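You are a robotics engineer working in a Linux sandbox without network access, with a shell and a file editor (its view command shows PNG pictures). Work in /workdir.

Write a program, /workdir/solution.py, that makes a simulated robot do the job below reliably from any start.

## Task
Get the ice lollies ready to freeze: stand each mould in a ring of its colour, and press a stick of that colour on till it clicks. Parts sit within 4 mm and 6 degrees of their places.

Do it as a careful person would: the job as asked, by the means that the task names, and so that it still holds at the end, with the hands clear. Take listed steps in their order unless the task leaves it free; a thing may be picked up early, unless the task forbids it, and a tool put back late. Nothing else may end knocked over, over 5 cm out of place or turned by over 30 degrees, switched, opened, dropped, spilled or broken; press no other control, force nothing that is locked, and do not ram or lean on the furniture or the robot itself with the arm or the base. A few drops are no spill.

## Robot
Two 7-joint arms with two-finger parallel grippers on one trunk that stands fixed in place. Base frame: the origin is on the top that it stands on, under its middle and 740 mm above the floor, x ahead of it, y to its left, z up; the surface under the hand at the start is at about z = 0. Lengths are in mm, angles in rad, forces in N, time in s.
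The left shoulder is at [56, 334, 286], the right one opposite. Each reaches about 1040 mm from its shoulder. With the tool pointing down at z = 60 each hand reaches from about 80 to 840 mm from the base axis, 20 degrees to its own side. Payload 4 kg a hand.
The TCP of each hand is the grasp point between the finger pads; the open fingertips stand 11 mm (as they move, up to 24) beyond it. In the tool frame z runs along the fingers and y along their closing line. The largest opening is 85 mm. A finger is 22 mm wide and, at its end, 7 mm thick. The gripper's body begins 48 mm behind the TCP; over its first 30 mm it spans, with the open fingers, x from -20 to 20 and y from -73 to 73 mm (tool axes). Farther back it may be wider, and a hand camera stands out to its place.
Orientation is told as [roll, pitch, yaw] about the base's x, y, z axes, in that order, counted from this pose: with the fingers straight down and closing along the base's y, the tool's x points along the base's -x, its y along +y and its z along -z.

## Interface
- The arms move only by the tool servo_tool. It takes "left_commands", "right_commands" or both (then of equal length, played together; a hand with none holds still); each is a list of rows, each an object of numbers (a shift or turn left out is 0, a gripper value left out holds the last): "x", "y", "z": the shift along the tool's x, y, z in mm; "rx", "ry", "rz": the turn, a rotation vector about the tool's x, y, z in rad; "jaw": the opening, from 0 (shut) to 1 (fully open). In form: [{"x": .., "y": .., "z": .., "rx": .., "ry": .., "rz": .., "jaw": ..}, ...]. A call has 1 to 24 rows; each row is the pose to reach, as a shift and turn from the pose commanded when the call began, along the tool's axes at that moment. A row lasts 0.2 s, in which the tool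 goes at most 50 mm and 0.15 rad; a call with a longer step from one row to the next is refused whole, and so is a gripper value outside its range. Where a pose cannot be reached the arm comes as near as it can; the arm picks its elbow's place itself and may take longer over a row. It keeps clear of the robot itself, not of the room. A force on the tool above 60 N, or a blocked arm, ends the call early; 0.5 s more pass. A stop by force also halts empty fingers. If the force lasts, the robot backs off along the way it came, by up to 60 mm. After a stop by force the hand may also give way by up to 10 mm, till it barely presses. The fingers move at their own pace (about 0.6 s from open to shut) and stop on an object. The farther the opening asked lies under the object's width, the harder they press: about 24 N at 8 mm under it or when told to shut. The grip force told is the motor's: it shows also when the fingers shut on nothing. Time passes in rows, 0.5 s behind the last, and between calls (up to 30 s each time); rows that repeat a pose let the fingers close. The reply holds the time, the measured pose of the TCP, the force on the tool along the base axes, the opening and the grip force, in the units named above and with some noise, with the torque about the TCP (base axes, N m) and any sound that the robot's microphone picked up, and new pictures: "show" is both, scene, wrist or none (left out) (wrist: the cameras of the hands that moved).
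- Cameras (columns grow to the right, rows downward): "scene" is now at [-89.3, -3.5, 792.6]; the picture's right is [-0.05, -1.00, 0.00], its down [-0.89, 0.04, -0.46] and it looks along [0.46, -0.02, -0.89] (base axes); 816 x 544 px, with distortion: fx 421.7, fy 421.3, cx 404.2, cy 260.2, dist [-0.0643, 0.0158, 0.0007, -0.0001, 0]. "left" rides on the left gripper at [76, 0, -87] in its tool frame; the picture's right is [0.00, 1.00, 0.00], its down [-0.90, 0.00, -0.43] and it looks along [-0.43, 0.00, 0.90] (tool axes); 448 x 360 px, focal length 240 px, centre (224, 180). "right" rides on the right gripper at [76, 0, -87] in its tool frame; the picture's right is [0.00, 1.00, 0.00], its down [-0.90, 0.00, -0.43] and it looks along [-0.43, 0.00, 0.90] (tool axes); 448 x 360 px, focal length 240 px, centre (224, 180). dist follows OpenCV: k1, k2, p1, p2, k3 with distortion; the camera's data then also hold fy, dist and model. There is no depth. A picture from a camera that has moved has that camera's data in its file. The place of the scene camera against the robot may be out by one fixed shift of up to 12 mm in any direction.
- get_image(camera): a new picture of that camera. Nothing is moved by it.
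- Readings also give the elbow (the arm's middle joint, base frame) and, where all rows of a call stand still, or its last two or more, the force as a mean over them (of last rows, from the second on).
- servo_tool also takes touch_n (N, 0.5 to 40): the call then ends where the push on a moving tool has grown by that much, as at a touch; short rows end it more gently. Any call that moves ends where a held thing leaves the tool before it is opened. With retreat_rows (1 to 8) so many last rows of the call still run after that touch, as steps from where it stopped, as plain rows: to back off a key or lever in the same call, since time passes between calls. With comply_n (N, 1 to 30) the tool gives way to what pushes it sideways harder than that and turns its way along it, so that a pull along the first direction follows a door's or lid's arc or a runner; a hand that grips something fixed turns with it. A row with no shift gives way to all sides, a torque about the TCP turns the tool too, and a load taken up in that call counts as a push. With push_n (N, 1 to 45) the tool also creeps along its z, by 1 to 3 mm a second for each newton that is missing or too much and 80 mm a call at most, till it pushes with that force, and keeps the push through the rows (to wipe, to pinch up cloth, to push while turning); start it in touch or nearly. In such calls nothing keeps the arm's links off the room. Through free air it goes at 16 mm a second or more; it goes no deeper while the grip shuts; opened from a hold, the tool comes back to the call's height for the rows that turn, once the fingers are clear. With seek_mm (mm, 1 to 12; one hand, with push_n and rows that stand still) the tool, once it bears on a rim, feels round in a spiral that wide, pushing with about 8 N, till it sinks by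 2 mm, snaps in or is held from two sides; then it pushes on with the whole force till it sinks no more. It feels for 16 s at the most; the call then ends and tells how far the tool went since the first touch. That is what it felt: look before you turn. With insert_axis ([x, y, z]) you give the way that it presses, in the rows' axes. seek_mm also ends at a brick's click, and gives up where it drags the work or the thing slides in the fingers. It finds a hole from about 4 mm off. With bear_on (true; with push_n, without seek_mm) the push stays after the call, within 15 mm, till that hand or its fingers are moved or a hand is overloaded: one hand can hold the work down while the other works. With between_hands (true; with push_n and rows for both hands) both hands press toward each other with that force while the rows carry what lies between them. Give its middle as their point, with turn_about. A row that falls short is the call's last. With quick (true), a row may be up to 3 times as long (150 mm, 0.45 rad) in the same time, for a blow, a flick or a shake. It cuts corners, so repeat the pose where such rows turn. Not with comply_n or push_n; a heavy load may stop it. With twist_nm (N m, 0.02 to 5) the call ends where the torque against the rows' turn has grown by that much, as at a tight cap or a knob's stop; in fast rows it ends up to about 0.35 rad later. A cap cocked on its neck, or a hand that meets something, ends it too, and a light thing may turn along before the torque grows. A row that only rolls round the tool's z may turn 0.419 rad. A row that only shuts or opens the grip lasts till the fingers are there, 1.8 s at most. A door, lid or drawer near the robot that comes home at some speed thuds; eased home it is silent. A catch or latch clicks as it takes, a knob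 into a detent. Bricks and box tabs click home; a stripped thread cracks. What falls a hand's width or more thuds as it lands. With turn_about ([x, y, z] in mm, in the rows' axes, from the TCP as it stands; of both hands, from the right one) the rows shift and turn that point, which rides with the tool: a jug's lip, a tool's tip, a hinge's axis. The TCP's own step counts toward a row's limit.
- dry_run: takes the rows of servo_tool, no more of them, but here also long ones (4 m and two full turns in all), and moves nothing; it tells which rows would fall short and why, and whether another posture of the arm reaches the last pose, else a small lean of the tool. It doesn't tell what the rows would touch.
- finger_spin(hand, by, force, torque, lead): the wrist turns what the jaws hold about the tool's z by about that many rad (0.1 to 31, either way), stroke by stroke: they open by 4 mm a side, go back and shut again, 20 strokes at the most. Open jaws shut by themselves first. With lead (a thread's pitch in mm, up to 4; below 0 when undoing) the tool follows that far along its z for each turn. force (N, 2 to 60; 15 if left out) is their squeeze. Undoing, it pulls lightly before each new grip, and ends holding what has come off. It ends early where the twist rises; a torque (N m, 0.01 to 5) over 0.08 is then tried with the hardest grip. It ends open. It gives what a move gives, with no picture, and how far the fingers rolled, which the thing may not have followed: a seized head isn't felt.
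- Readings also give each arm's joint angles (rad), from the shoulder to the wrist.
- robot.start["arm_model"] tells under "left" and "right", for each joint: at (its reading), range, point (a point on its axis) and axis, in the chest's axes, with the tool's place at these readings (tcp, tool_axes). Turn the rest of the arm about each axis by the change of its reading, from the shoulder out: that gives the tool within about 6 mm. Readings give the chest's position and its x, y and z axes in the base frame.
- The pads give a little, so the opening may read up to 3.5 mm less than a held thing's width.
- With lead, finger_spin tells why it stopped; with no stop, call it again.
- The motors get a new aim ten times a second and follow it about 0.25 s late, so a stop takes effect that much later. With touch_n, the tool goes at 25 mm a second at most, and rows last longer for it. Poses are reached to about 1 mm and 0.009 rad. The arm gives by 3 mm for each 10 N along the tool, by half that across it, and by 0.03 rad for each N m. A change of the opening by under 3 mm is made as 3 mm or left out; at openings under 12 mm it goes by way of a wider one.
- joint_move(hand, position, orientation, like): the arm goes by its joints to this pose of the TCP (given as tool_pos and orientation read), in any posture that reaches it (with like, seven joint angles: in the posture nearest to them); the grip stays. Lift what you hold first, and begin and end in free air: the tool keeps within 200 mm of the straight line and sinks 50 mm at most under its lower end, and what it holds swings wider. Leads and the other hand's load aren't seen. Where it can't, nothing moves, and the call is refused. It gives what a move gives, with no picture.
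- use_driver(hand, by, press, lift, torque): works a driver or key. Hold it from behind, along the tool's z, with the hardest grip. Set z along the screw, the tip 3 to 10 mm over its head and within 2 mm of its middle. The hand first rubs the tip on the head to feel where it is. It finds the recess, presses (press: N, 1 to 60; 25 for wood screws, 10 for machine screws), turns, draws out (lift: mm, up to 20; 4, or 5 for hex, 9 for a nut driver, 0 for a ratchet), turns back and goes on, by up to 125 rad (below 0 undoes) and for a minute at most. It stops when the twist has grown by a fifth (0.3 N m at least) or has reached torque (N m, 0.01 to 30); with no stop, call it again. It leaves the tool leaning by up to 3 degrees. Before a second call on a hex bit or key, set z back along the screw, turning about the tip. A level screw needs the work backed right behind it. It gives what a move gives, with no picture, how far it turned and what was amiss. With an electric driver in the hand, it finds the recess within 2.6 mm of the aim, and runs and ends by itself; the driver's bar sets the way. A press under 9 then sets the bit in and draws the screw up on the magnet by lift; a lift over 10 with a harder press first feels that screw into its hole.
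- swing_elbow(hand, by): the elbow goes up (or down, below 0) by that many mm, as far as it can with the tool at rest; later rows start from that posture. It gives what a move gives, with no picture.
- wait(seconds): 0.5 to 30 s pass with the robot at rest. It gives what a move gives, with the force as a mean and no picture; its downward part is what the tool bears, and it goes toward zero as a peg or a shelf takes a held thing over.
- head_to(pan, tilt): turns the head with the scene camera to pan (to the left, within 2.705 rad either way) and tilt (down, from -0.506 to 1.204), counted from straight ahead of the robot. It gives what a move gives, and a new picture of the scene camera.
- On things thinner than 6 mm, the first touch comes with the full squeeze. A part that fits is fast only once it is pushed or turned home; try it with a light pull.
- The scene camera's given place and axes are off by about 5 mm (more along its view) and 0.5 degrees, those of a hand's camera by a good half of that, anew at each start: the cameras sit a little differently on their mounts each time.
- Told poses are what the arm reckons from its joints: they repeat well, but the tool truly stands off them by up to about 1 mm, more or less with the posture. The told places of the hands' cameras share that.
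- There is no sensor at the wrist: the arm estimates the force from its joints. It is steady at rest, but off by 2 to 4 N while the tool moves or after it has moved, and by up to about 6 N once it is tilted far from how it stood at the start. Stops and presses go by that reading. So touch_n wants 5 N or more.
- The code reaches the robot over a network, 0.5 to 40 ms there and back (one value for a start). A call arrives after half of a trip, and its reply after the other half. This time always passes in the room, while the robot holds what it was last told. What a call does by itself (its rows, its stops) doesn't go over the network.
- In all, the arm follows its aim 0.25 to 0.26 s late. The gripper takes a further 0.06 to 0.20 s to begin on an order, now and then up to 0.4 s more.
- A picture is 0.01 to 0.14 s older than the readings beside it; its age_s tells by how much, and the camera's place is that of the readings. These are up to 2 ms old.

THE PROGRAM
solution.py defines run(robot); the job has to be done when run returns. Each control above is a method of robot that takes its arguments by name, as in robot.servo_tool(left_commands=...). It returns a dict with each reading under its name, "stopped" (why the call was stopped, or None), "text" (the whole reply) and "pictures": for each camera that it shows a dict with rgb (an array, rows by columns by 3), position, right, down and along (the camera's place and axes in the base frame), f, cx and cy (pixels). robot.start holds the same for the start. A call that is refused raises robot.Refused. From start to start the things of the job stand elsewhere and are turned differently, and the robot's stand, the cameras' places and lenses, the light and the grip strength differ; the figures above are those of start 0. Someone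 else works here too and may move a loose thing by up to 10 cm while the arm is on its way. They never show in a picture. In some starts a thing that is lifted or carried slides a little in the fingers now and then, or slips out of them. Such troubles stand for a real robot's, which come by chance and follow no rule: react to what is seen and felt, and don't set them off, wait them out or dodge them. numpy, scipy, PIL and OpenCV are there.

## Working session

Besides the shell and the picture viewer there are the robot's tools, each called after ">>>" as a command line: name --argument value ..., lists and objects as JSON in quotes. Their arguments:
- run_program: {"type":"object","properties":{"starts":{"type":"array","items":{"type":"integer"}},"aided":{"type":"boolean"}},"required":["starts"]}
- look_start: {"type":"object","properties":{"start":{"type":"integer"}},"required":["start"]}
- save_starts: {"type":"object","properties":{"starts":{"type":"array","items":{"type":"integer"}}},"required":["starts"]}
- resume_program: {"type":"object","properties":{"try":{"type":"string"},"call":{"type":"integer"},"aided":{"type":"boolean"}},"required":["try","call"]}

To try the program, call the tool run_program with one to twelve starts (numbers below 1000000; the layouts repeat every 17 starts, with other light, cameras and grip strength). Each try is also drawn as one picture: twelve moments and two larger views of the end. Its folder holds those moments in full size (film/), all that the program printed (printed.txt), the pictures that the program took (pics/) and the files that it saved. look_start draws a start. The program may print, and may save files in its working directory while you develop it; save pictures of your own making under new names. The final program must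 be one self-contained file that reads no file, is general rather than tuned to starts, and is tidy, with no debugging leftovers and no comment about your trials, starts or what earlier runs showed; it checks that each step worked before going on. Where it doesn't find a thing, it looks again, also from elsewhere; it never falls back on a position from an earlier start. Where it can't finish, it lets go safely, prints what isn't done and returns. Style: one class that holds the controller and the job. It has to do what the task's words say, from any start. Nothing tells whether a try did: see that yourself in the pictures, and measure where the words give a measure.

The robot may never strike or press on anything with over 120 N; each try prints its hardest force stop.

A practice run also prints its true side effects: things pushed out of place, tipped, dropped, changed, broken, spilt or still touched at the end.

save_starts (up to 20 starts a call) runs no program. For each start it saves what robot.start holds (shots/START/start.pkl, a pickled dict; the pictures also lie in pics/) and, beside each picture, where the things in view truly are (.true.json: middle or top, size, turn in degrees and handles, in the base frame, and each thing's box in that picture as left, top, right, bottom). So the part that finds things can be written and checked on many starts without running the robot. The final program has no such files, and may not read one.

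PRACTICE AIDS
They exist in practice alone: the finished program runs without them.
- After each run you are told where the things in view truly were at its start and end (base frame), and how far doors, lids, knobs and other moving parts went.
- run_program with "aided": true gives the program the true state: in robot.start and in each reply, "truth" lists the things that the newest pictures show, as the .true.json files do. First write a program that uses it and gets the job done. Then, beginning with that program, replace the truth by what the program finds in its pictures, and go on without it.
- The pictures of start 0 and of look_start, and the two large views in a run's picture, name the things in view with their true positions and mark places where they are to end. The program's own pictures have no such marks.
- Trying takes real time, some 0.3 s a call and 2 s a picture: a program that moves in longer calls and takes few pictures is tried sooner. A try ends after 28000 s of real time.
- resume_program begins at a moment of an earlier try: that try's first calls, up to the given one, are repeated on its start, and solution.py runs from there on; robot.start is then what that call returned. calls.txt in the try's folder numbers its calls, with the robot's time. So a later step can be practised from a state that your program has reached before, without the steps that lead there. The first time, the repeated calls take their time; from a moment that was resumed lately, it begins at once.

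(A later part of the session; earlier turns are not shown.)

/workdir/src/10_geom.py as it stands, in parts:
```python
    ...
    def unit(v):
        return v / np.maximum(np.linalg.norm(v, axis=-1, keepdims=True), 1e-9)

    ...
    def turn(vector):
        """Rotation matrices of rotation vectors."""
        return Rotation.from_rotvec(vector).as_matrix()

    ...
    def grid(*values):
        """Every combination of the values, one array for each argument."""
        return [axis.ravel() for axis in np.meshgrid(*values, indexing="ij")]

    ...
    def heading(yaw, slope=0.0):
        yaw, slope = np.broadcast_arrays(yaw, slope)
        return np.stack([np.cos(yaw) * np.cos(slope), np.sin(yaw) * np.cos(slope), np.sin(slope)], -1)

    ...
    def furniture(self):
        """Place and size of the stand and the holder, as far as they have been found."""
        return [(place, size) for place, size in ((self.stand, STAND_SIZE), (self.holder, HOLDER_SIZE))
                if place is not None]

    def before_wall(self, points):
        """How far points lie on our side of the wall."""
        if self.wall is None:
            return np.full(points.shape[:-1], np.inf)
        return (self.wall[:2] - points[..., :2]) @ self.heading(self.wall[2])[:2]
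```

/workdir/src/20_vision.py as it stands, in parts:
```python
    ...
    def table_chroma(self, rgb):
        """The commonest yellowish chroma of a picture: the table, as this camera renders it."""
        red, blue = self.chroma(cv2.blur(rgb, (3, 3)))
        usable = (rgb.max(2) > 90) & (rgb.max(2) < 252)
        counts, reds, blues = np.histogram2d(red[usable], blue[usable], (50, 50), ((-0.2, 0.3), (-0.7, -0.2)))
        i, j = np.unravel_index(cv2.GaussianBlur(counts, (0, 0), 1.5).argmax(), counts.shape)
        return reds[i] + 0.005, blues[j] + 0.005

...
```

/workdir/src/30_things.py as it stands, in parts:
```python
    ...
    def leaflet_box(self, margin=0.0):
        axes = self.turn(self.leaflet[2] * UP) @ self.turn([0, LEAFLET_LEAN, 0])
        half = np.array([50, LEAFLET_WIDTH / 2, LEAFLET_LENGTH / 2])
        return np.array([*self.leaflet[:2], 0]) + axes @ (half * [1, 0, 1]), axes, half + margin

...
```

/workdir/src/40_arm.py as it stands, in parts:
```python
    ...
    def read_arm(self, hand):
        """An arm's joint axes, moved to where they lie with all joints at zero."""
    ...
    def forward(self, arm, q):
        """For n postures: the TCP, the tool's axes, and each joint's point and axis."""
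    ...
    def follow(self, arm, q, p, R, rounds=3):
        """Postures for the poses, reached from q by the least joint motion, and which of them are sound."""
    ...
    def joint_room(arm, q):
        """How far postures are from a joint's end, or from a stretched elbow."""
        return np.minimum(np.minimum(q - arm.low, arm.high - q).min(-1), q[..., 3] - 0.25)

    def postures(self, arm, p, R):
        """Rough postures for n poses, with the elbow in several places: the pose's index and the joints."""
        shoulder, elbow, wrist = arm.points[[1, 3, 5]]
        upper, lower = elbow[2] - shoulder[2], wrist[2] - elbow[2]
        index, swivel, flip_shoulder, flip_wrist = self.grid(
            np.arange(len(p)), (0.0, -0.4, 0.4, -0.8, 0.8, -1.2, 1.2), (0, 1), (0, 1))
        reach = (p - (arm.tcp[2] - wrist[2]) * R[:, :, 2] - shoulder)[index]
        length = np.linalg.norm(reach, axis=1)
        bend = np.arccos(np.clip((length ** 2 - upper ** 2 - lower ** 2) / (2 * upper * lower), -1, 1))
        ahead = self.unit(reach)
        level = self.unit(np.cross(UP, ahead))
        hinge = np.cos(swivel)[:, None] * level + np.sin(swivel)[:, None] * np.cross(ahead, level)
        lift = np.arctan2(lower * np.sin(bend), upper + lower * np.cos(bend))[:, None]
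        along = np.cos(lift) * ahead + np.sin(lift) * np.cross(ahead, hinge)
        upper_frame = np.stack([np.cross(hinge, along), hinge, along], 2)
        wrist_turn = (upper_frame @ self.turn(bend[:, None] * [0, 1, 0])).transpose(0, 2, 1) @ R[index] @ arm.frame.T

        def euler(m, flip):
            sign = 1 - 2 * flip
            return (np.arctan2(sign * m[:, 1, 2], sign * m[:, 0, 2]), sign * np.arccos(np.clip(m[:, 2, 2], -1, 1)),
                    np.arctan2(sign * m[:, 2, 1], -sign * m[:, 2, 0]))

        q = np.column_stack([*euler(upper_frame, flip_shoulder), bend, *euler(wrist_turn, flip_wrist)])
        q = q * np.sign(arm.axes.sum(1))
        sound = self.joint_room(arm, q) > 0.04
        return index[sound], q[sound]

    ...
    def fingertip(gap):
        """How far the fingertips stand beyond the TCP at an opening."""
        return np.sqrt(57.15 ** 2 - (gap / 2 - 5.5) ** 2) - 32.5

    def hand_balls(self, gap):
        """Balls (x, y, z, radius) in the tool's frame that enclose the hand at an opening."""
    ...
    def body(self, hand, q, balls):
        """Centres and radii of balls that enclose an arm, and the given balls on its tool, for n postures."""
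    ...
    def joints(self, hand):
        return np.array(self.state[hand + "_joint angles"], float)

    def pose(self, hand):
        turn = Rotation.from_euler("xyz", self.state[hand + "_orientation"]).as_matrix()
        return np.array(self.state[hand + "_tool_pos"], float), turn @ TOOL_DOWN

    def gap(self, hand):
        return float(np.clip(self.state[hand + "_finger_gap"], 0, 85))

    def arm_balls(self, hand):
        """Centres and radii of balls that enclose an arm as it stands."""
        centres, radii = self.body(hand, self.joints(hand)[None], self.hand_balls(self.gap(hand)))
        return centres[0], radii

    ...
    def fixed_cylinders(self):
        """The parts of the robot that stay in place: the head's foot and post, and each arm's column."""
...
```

View /tmp/a.png

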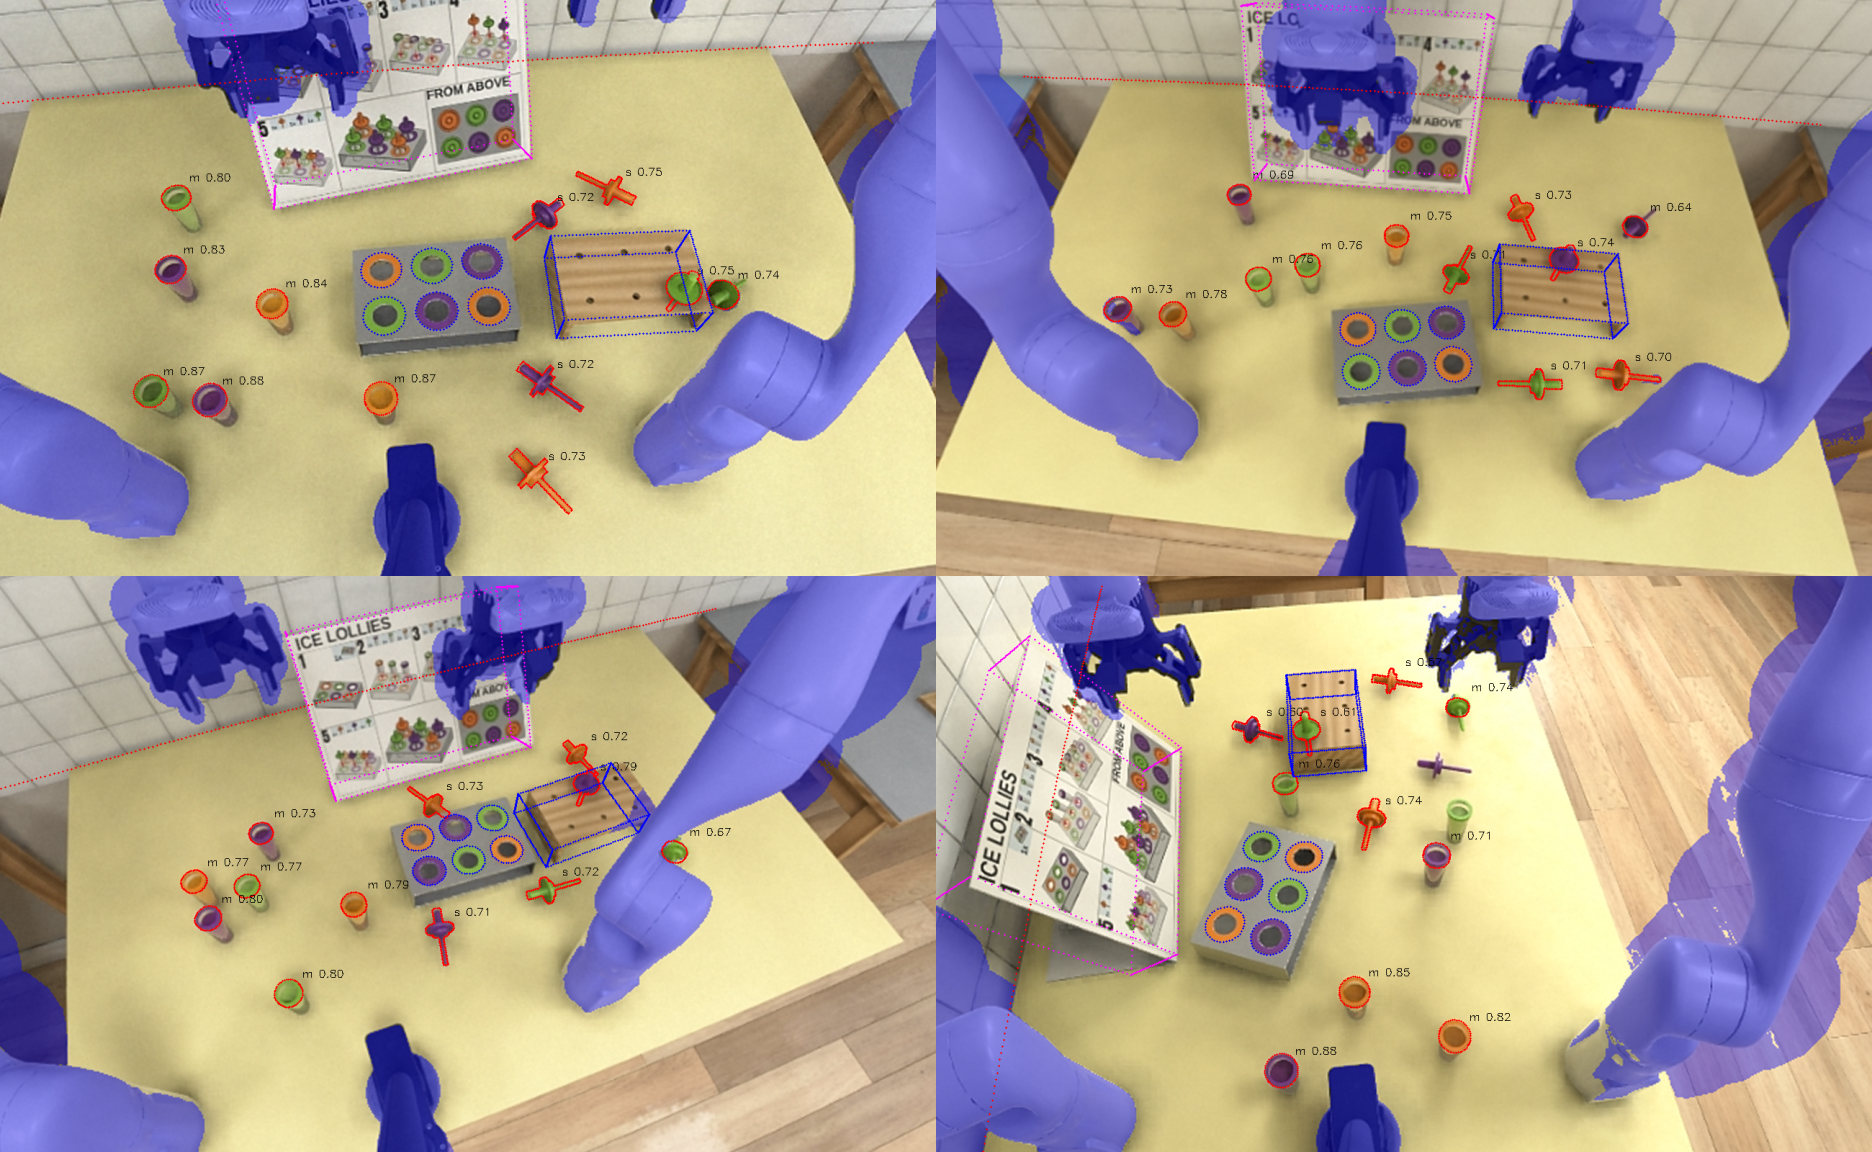

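```bash
cd /workdir && cat > src/00_head.py <<'E'
"""Stand six ice-lolly moulds in the rings of their colours and click a stick onto each.

Lengths are in mm and angles in rad, in the robot's base frame. Moulds and sticks are solids
of revolution, told by a point p and an axis u. A mould's point is the middle of its mouth,
a stick's the middle of the underside of its lid, and u points up when they are in place.
A step that does not work raises RuntimeError; the job then looks again and plans anew.
"""
import heapq
import itertools
from types import SimpleNamespace

import cv2
import numpy as np
from scipy.spatial.transform import Rotation

UP = np.array([0.0, 0.0, 1.0])
TOOL_DOWN = np.diag([-1.0, 1.0, -1.0])
HANDS = ("left", "right")
KINDS = ("mould", "stick")
COLOURS = ("green", "purple", "orange")

# Solids are stacks of cylinders: (radius, from, to) along the axis.
SOLID = {"mould": ((19.5, -8.0, 0.0), (17.0, -80.0, -8.0)),
         "stick": ((3.5, -59.5, -8.0), (14.0, -8.0, 0.0), (23.0, 0.0, 5.0), (7.0, 5.0, 37.0))}
OPAQUE = {"mould": SOLID["mould"][:1], "stick": SOLID["stick"], "ring": ((28.0, 0.0, 0.0),)}
MOULD_HEIGHT = 80.0
RING_PLACES = np.array([(x, y) for y in (-35.0, 35.0) for x in (-70.0, 0.0, 70.0)])
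STAND_SIZE = np.array([220.0, 144.0, 50.0])
SEAT_HEIGHT = 85.0
HOLDER_SIZE = np.array([200.0, 130.0, 60.0])
LEAFLET_WIDTH, LEAFLET_LENGTH, LEAFLET_LEAN = 420.0, 305.0, 0.52
# A lying stick rests on its lid's edge alone, or also on its tip, or on its handle's end.
STICK_SLOPES = (0.0, 0.33, -0.47)

# Moulds are held by the rim and sticks by the handle.
GRIP_WIDTH = {"mould": 39.0, "stick": 14.0}
OPENING = {"mould": 58.0, "stick": 36.0}
SHUT = {"mould": 28.0, "stick": 0.0}
FULL_OPENING = 85.0

# The arms travel above everything on the table, and come straight down by LIFT to work.
TRAVEL_FLOOR, LIFT = 125.0, 150.0
# Clearances count in comfortable margins; this share of one is the least that is accepted.
TIGHT = 0.35

PLAN_ORIGIN, PLAN_STEP, PLAN_CELLS = np.array([-200.0, -900.0]), 5.0, (270, 360)


class LollyJob:
    """The controller and the job."""
E
cat > src/05_init.py <<'E'

    def __init__(self, robot):
        self.robot = robot
        self.state = robot.start
        self.arms = {hand: self.read_arm(hand) for hand in HANDS}
        self.balance = {camera: self.table_chroma(picture["rgb"])
                        for camera, picture in robot.start["pictures"].items()}
        self.correction = {camera: np.zeros(6) for camera in self.balance}
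        self.cells = np.column_stack(self.grid(*map(np.arange, PLAN_CELLS))) * PLAN_STEP + PLAN_ORIGIN
        self.doubt = np.ones(len(self.cells))
        self.stand = self.ring_colours = self.holder = self.leaflet = self.wall = None
        self.things = []
        self.load = None
        self.random = np.random.default_rng(0)
E
cat > src/50_plan.py <<'E'

    # ------------------------------------------------------------------ clearance

    @staticmethod
    def excess(*beyond):
        """Signed distance to a shape, from how far points lie beyond its faces in each direction."""
        return np.sqrt(sum(np.maximum(part, 0) ** 2 for part in beyond)) + np.minimum(np.max(beyond, axis=0), 0)

    def to_cylinders(self, points, cylinders):
        nearest = np.full(points.shape[:-1], np.inf)
        for p, u, (r, low, high) in cylinders:
            along = (points - p) @ u
            across = np.sqrt(np.maximum(((points - p) ** 2).sum(-1) - along ** 2, 0))
            nearest = np.minimum(nearest, self.excess(across - r, np.maximum(low - along, along - high)))
        return nearest

    def to_boxes(self, points, boxes):
        nearest = np.full(points.shape[:-1], np.inf)
        for centre, axes, half in boxes:
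            nearest = np.minimum(nearest, self.excess(*np.moveaxis(np.abs((points - centre) @ axes) - half, -1, 0)))
        return nearest

    @staticmethod
    def margin(radii):
        return 4 + 0.3 * radii

    def clearance(self, centres, radii, floor, ignore=None):
        """The least clearance of each of n sets of balls from a level floor and all that stands still."""
        distance = np.minimum(centres[..., 2] - floor, self.before_wall(centres) - 15)
        distance = np.minimum(distance, self.to_cylinders(centres, self.fixed_cylinders()))
        if self.leaflet is not None:
            distance = np.minimum(distance, self.to_boxes(centres, [self.leaflet_box(10.0)]))
        if floor < TRAVEL_FLOOR:
            low = centres[..., 2] - radii - 2 * self.margin(radii) < TRAVEL_FLOOR
            solids = [(thing.p, thing.u, part) for thing in self.resting() if thing is not ignore
                      for part in SOLID[thing.kind]]
            boxes = [self.box(place, size, 2.0) for place, size in self.furniture()]
            distance[low] = np.min([distance[low], self.to_cylinders(centres[low], solids),
                                    self.to_boxes(centres[low], boxes)], axis=0)
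        return ((distance - radii) / self.margin(radii)).min(-1)

    def apart(self, centres, radii, others, other_radii):
        """The least clearance of each of n sets of balls from other balls, one set or n."""
        squared = ((centres ** 2).sum(-1)[..., None] + (others ** 2).sum(-1)[..., None, :]
                   - 2 * centres @ np.swapaxes(others, -1, -2))
        distance = (np.sqrt(np.maximum(squared, 0)) - other_radii).min(-1)
        return ((distance - radii) / self.margin(radii)).min(-1)

    def arm_clearance(self, hand, q, balls, floor, ignore=None, others=None):
        """The least clearance of an arm in n postures, also from itself and from other balls."""
        centres, radii = self.body(hand, q, balls)
        least = np.minimum(self.clearance(centres[:, 2:], radii[2:], floor, ignore),
                           self.apart(centres[:, 9:], radii[9:], centres[:, :5], radii[:5]))
        return least if others is None else np.minimum(least, self.apart(centres, radii, *others))

    def carried_balls(self, gap, grip=None):
        """Balls in the tool's frame that enclose the hand and what it holds by a grip."""
        if grip is None:
            return self.hand_balls(gap)
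        stations = {"mould": ((-12, 23), (-38, 21), (-64, 21)), "stick": ((-54, 7), (-32, 9), (0, 24), (30, 10))}
        return np.vstack([self.hand_balls(gap), [(*(grip.p + s * grip.u), r) for s, r in stations[grip.kind]]])

    # ------------------------------------------------------------------ planning

    @staticmethod
    def effort(q, near):
        """About the seconds that a joint move takes; every cost is counted in these."""
        return 2.5 * np.abs(q - near).max(-1) + 0.5 * np.abs(q - near).sum(-1)

    @staticmethod
    def crowding(clearance):
        return 40 * np.maximum(1.2 - clearance, 0) ** 2 + 3 * np.maximum(2.5 - clearance, 0)

    def awkwardness(self, arm, q):
        return 50 * np.maximum(0.35 - self.joint_room(arm, q), 0) + 15 * np.maximum(0.35 - np.abs(q[..., 5]), 0)

    def sweep(self, hand, q, p, R, heights, balls, ignore):
        """Follow n poses through heights above them: the postures, and the least clearance on the way."""
        arm, path, least = self.arms[hand], [], np.inf
        for height in heights:
            q, sound = self.follow(arm, q, p + height * UP, R)
            clearance = self.arm_clearance(hand, q, balls, 0.0, ignore)
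            least = np.minimum(least, np.where(sound & (self.joint_room(arm, q) > 0.12), clearance, -1.0))
            path.append(q)
        return np.stack(path, 1), least

    def visits(self, hand, p, R, cost, near, gap, ignore=None, lift=LIFT):
        """Ways for an arm to come straight down on one of n poses, roughly the cheapest first."""
        arm, balls = self.arms[hand], self.hand_balls(gap)
        clearance = self.clearance(p[:, None] + balls[:, :3] @ R.transpose(0, 2, 1), balls[:, 3], 0.0, ignore)
        usable = np.flatnonzero(clearance > TIGHT)
        if not len(usable):
            return
        index, q, swivel = self.postures(arm, p[usable], R[usable])
        index = usable[index]
        cost = cost[index] + 2 * np.abs(swivel)
        order = np.argsort(cost + self.crowding(clearance[index]) + self.effort(q, near) + self.awkwardness(arm, q))
        for batch in np.split(order, [n for n in (60, 180, 420, 900) if n < len(order)]) if len(order) else ():
            which = index[batch]
            path, least = self.sweep(hand, q[batch], p[which], R[which], np.linspace(0, lift, 5), balls, ignore)
            total = (cost[batch] + self.crowding(least) + self.effort(path[:, -1], near)
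                     + self.awkwardness(arm, path).max(1))
            for k in np.argsort(total):
                if least[k] > TIGHT:
                    yield SimpleNamespace(hand=hand, index=which[k], p=p[which[k]], R=R[which[k]], path=path[k],
                                          top=path[k, -1], gap=gap, cost=total[k])

    def grips(self, thing):
        """Ways to hold a thing, each its point and axis in the tool's frame, with a cost."""
        upright = thing.u[2] > 0.95
        if thing.kind == "mould":
            choices = [(tilt, 20.0, -4.0) for tilt in np.radians(np.arange(-45, 46, 15))]
        else:
            choices = [(tilt, depth, 8 + depth * np.cos(tilt) + 11 * abs(np.sin(tilt)))
                       for tilt in np.radians(np.arange(-90, 91, 15)) for depth in (12.0, 7.0)]
        grips = []
        for tilt, depth, station in choices:
            u = np.array([np.sin(tilt), 0.0, -np.cos(tilt)])
            p = (self.fingertip(GRIP_WIDTH[thing.kind]) - depth) * UP - station * u
            cost = 8 * abs(tilt) if upright else 4 * abs(abs(tilt) - np.pi / 4) + 3 * (tilt > 0)
            grips.append(SimpleNamespace(kind=thing.kind, p=p, u=u, cost=cost + 4 * (depth < 10)))
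        return grips

    def tool_poses(self, grip, p, u, closing):
        """Poses of the tool that hold a thing at (p, u) by a grip, for n rough closing lines."""
        closing = self.unit(np.cross(np.cross(u, np.atleast_2d(closing)), u))
        held = np.array([grip.u, [0, 1, 0], np.cross(grip.u, [0, 1, 0])])
        R = np.stack([np.broadcast_to(u, closing.shape), closing, np.cross(u, closing)], 2) @ held
        return p - R @ grip.p, R

    def closing_lines(self, u):
        """The level directions across a thing."""
        if u[2] > 0.95:
            return self.heading(np.arange(24) * np.pi / 12)
        return np.array([np.cross(UP, u), np.cross(u, UP)])

    def picks(self, hand, thing):
        """Visits that take a thing; after failures on it the choice is stirred."""
        grips, closing = self.grips(thing), self.closing_lines(thing.u)
        p, R = map(np.concatenate, zip(*(self.tool_poses(grip, thing.p, thing.u, closing) for grip in grips)))
        cost = np.repeat([grip.cost for grip in grips], len(closing))
        cost += thing.failures * self.random.uniform(10, 25, len(cost))
        for visit in self.visits(hand, p, R, cost, self.joints(hand), OPENING[thing.kind], thing):
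            visit.thing, visit.grip = thing, grips[visit.index // len(closing)]
            yield visit

    def placings(self, hand, thing, grip, near):
        """Visits that bring a gripped thing to a ring that waits for it."""
        rings, closing = self.open_rings(thing.kind, thing.colour), self.closing_lines(UP)
        p, R = map(np.concatenate, zip(*(self.tool_poses(grip, self.seat(ring), UP, closing) for ring in rings)))
        cost = thing.failures * self.random.uniform(0, 15, len(p))
        for visit in self.visits(hand, p, R, cost, near, OPENING[thing.kind], thing):
            visit.ring = rings[visit.index // len(closing)]
            yield visit

    def first_reachable(self, visits, start, grip):
        """The first of a few visits to which a gripped thing can be carried."""
        for visit in itertools.islice(visits, 0, 24, 4):
            if self.route(visit.hand, start, visit.top, self.carried_balls(visit.gap, grip), grip) is not None:
                return visit
        return None

    def choose(self, things):
        """The cheapest pick of one of the things that can be followed by a placing, or None."""
        best, best_cost, tried = None, np.inf, {}
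        options = [self.picks(hand, thing) for hand in HANDS for thing in things]
        for pick in heapq.merge(*options, key=lambda visit: visit.cost):
            if pick.cost + 4 > best_cost or len(tried) > (8 if best else 150):
                break
            key = (pick.hand, id(pick.thing), id(pick.grip), pick.top[5] > 0)
            if key not in tried:
                placings = self.placings(pick.hand, pick.thing, pick.grip, pick.top)
                tried[key] = placing = self.first_reachable(placings, pick.top, pick.grip)
                if placing and pick.cost + placing.cost < best_cost:
                    best, best_cost = pick, pick.cost + placing.cost
        return best

    def route(self, hand, start, goal, balls, grip=None, others=None):
        """Postures that lead from start to goal by straight joint moves, a mould upright; or None."""
        arm, upright = self.arms[hand], grip is not None and grip.kind == "mould"
        ends = self.arm_clearance(hand, np.array([start, goal]), balls, TRAVEL_FLOOR, others=others)
        wanted = min(1.0, ends.min() - 0.1)

        def strain(q):
            shape, q = q.shape[:-1], q.reshape(-1, 7)
            total = np.maximum(wanted - self.arm_clearance(hand, q, balls, TRAVEL_FLOOR, others=others), 0)
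            if upright:
                tilt = np.arccos(np.clip(self.forward(arm, q)[1][:, 2] @ grip.u, -1, 1))
                total += 10 * np.maximum(tilt - 0.16, 0)
            return total.reshape(shape).max(-1)

        def connect(a, b, depth):
            span = np.abs(b - a).max()
            if strain(np.linspace(a, b, int(span / 0.05) + 2)) == 0:
                return [b]
            if depth == 0:
                return None
            scatter = self.random.normal(size=(80, 7)) * np.linspace(0, 0.15 + 0.15 * span, 80)[:, None]
            vias = np.clip((a + b) / 2 + scatter, arm.low + 0.2, arm.high - 0.2)
            if upright:
                p, R = self.forward(arm, vias)[:2]
                axis = np.cross(R @ grip.u, UP)
                righting = self.unit(axis) * np.arccos(np.clip(R[:, 2] @ grip.u, -1, 1))[:, None]
                vias, sound = self.follow(arm, vias, p, self.turn(righting) @ R, 8)
                vias = vias[sound]
            vias = vias[strain(vias[:, None]) == 0] if len(vias) else vias
            if not len(vias):
                return None
            legs = np.concatenate([np.linspace(a, vias, 6, axis=1), np.linspace(vias, b, 6, axis=1)], 1)
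            for via in vias[np.argsort(8 * strain(legs) + self.effort(vias, a) + self.effort(vias, b))[:2]]:
                first = connect(a, via, depth - 1)
                second = first and connect(via, b, depth - 1)
                if second:
                    return first + second
            return None

        return connect(start, goal, 3)
E
cat > src/60_move.py <<'E'

    # ------------------------------------------------------------------ motion

    def command(self, control, **arguments):
        try:
            self.state = getattr(self.robot, control)(**arguments)
        except self.robot.Refused as refusal:
            raise RuntimeError(f"{control} was refused: {refusal}") from refusal

    def move(self, hand, p, R, step=35.0, **options):
        """Go straight towards a pose in rows of about step mm; returns how far from it the tool ends."""
        here, frame = self.pose(hand)
        change = np.append((p - here) @ frame, Rotation.from_matrix(frame.T @ R).as_rotvec())
        count = min(int(max(np.linalg.norm(change[:3]) / step, np.linalg.norm(change[3:]) / 0.12)) + 1, 23)
        rows = [dict(zip(("x", "y", "z", "rx", "ry", "rz"), (change * min(k / count, 1)).tolist()))
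                for k in range(1, count + 2)]
        self.command("servo_tool", **{hand + "_commands": rows}, **options)
        return np.linalg.norm(self.pose(hand)[0] - p)

    def go(self, hand, p, R):
        """Go straight to a pose through free air."""
        if self.move(hand, p, R) > 5:
            raise RuntimeError(f"the {hand} hand fell short of its pose")

    def feel(self, hand, p, R):
        """Go slowly towards a pose until the tool bears on something; returns how far above it it stops."""
        for force in (6.0, 8.0, 8.0):
            before = self.pose(hand)[0][2]
            self.move(hand, p, R, step=5.0, touch_n=force)
            height = self.pose(hand)[0][2]
            if not self.state["stopped"] or height - p[2] < 2 or before - height < 2:
                break
        return height - p[2]

    def set_jaws(self, hand, gap):
        self.command("servo_tool", **{hand + "_commands": [{"jaw": gap / FULL_OPENING}] * 3})

    def rise(self, hand):
        """Go straight up until the hand and its load are above everything on the table."""
        p, R = self.pose(hand)
        balls = self.carried_balls(self.gap(hand), self.grip_of(hand))
        lowest = (p[2] + balls[:, :3] @ R[2] - balls[:, 3] - self.margin(balls[:, 3])).min()
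        if lowest < TRAVEL_FLOOR - 3:
            self.move(hand, p + (TRAVEL_FLOOR + 3 - lowest) * UP, R)

    def grip_of(self, hand):
        return self.load.grip if self.load and self.load.hand == hand else None

    def hop(self, hand, start, goal, splits=4):
        """One straight joint move, split until the tool's path is nearly straight too."""
        p, R = self.forward(self.arms[hand], np.linspace(start, goal, 9))[:2]
        bulge = np.linalg.norm(p - np.linspace(p[0], p[-1], 9), axis=1).max()
        if not splits or (bulge < 120 and p[:, 2].min() > p[[0, -1], 2].min() - 30):
            try:
                self.command("joint_move", hand=hand, position=p[-1].tolist(), like=goal.tolist(),
                             orientation=Rotation.from_matrix(R[-1] @ TOOL_DOWN).as_euler("xyz").tolist())
            except RuntimeError:
                if splits < 2:
                    raise
            else:
                self.check_load()
                if self.state["stopped"] or np.abs(self.joints(hand) - goal).max() > 0.4:
                    raise RuntimeError(f"the {hand} arm did not get to its posture")
                return
        self.hop(hand, start, (start + goal) / 2, splits - 1)
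        self.hop(hand, (start + goal) / 2, goal, splits - 1)

    def travel(self, visit):
        """Bring an arm to the top of a visit, once the other arm is out of the way."""
        hand, start, grip = visit.hand, self.joints(visit.hand), self.grip_of(visit.hand)
        balls = self.carried_balls(max(visit.gap, self.gap(hand)), grip)
        stops = self.route(hand, start, visit.top, balls, grip)
        if stops is None:
            raise RuntimeError(f"the {hand} arm has no free way")
        legs = list(zip([start] + stops, stops))
        postures = np.vstack([np.linspace(a, b, int(np.abs(b - a).max() / 0.15) + 2) for a, b in legs] + [visit.path])
        centres, radii = self.body(hand, postures, balls)
        swept = centres.reshape(-1, 3), np.tile(radii, len(postures))
        other = HANDS[1 - HANDS.index(hand)]
        if self.apart(*self.arm_balls(other), *swept) < 2:
            self.park(other, swept)
        for a, b in legs:
            if np.abs(b - a).max() > 0.01:
                self.hop(hand, a, b)

    def park(self, hand, swept=None):
        """Rest an arm high beside its shoulder, out of the head's view and clear of swept balls."""
        arm, start = self.arms[hand], self.joints(hand)
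        signs, others = np.sign(arm.axes.sum(1)), self.arm_balls(HANDS[1 - HANDS.index(hand)])
        bearing, lean = self.grid(np.radians(np.arange(-20, 161, 15)), (0.0, -0.3, -0.55))
        zero = np.zeros(len(lean))
        rests = signs * np.column_stack([bearing * np.sign(arm.points[0, 1]), lean, zero, zero + 1.45, zero,
                                         zero + 1.6, zero + np.clip(start[6] * signs[6], -2.5, 2.5)])
        balls = self.hand_balls(self.gap(hand))
        clearance = self.arm_clearance(hand, rests, balls, TRAVEL_FLOOR, others=others)
        if swept is not None:
            clearance = np.minimum(clearance, self.apart(*self.body(hand, rests, balls), *swept) / 2)
        cost = 3 * np.abs(bearing - 0.5) - 2 * lean + self.crowding(clearance)
        for k in [k for k in np.argsort(cost) if clearance[k] > 0.6][:6]:
            stops = self.route(hand, start, rests[k], balls, others=others)
            if stops is not None:
                for a, b in zip([start] + stops, stops):
                    if np.abs(b - a).max() > 0.1:
                        self.hop(hand, a, b)
                return
        raise RuntimeError(f"the {hand} arm has no place to rest")

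    def hover(self, hands, spot, height, yaws=np.arange(12) * np.pi / 6):
        """Bring one of the hands to a height over a spot, with its camera looking at it; returns the hand."""
        yaw, tilt = self.grid(yaws, (0.0, 0.3, -0.3, 0.6))
        R = self.turn(yaw[:, None] * UP) @ self.turn(tilt[:, None] * [0, 1, 0]) @ TOOL_DOWN
        p = np.array([spot[0], spot[1], STAND_SIZE[2]]) - (height - STAND_SIZE[2]) * R[:, :, 2]
        options = [self.visits(hand, p, R, 15 * np.abs(tilt), self.joints(hand), self.gap(hand), lift=0.0)
                   for hand in hands]
        visit = next(heapq.merge(*options, key=lambda visit: visit.cost), None)
        if visit is None:
            raise RuntimeError("no hand can look at the spot")
        self.travel(visit)
        return visit.hand
E
python - <<'E'
def sub(f,a,b):
    s=open(f).read(); assert s.count(a)==1,(f,a,s.count(a)); open(f,'w').write(s.replace(a,b))
sub('/workdir/src/40_arm.py','''"""Rough postures for n poses, with the elbow in several places: the pose's index and the joints."""''','''"""Rough postures for n poses: the pose's index, the joints, and how far the elbow is swung aside."""''')
sub('/workdir/src/40_arm.py','return index[sound], q[sound]','return index[sound], q[sound], swivel[sound]')
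E
```

```text
(no output)
```

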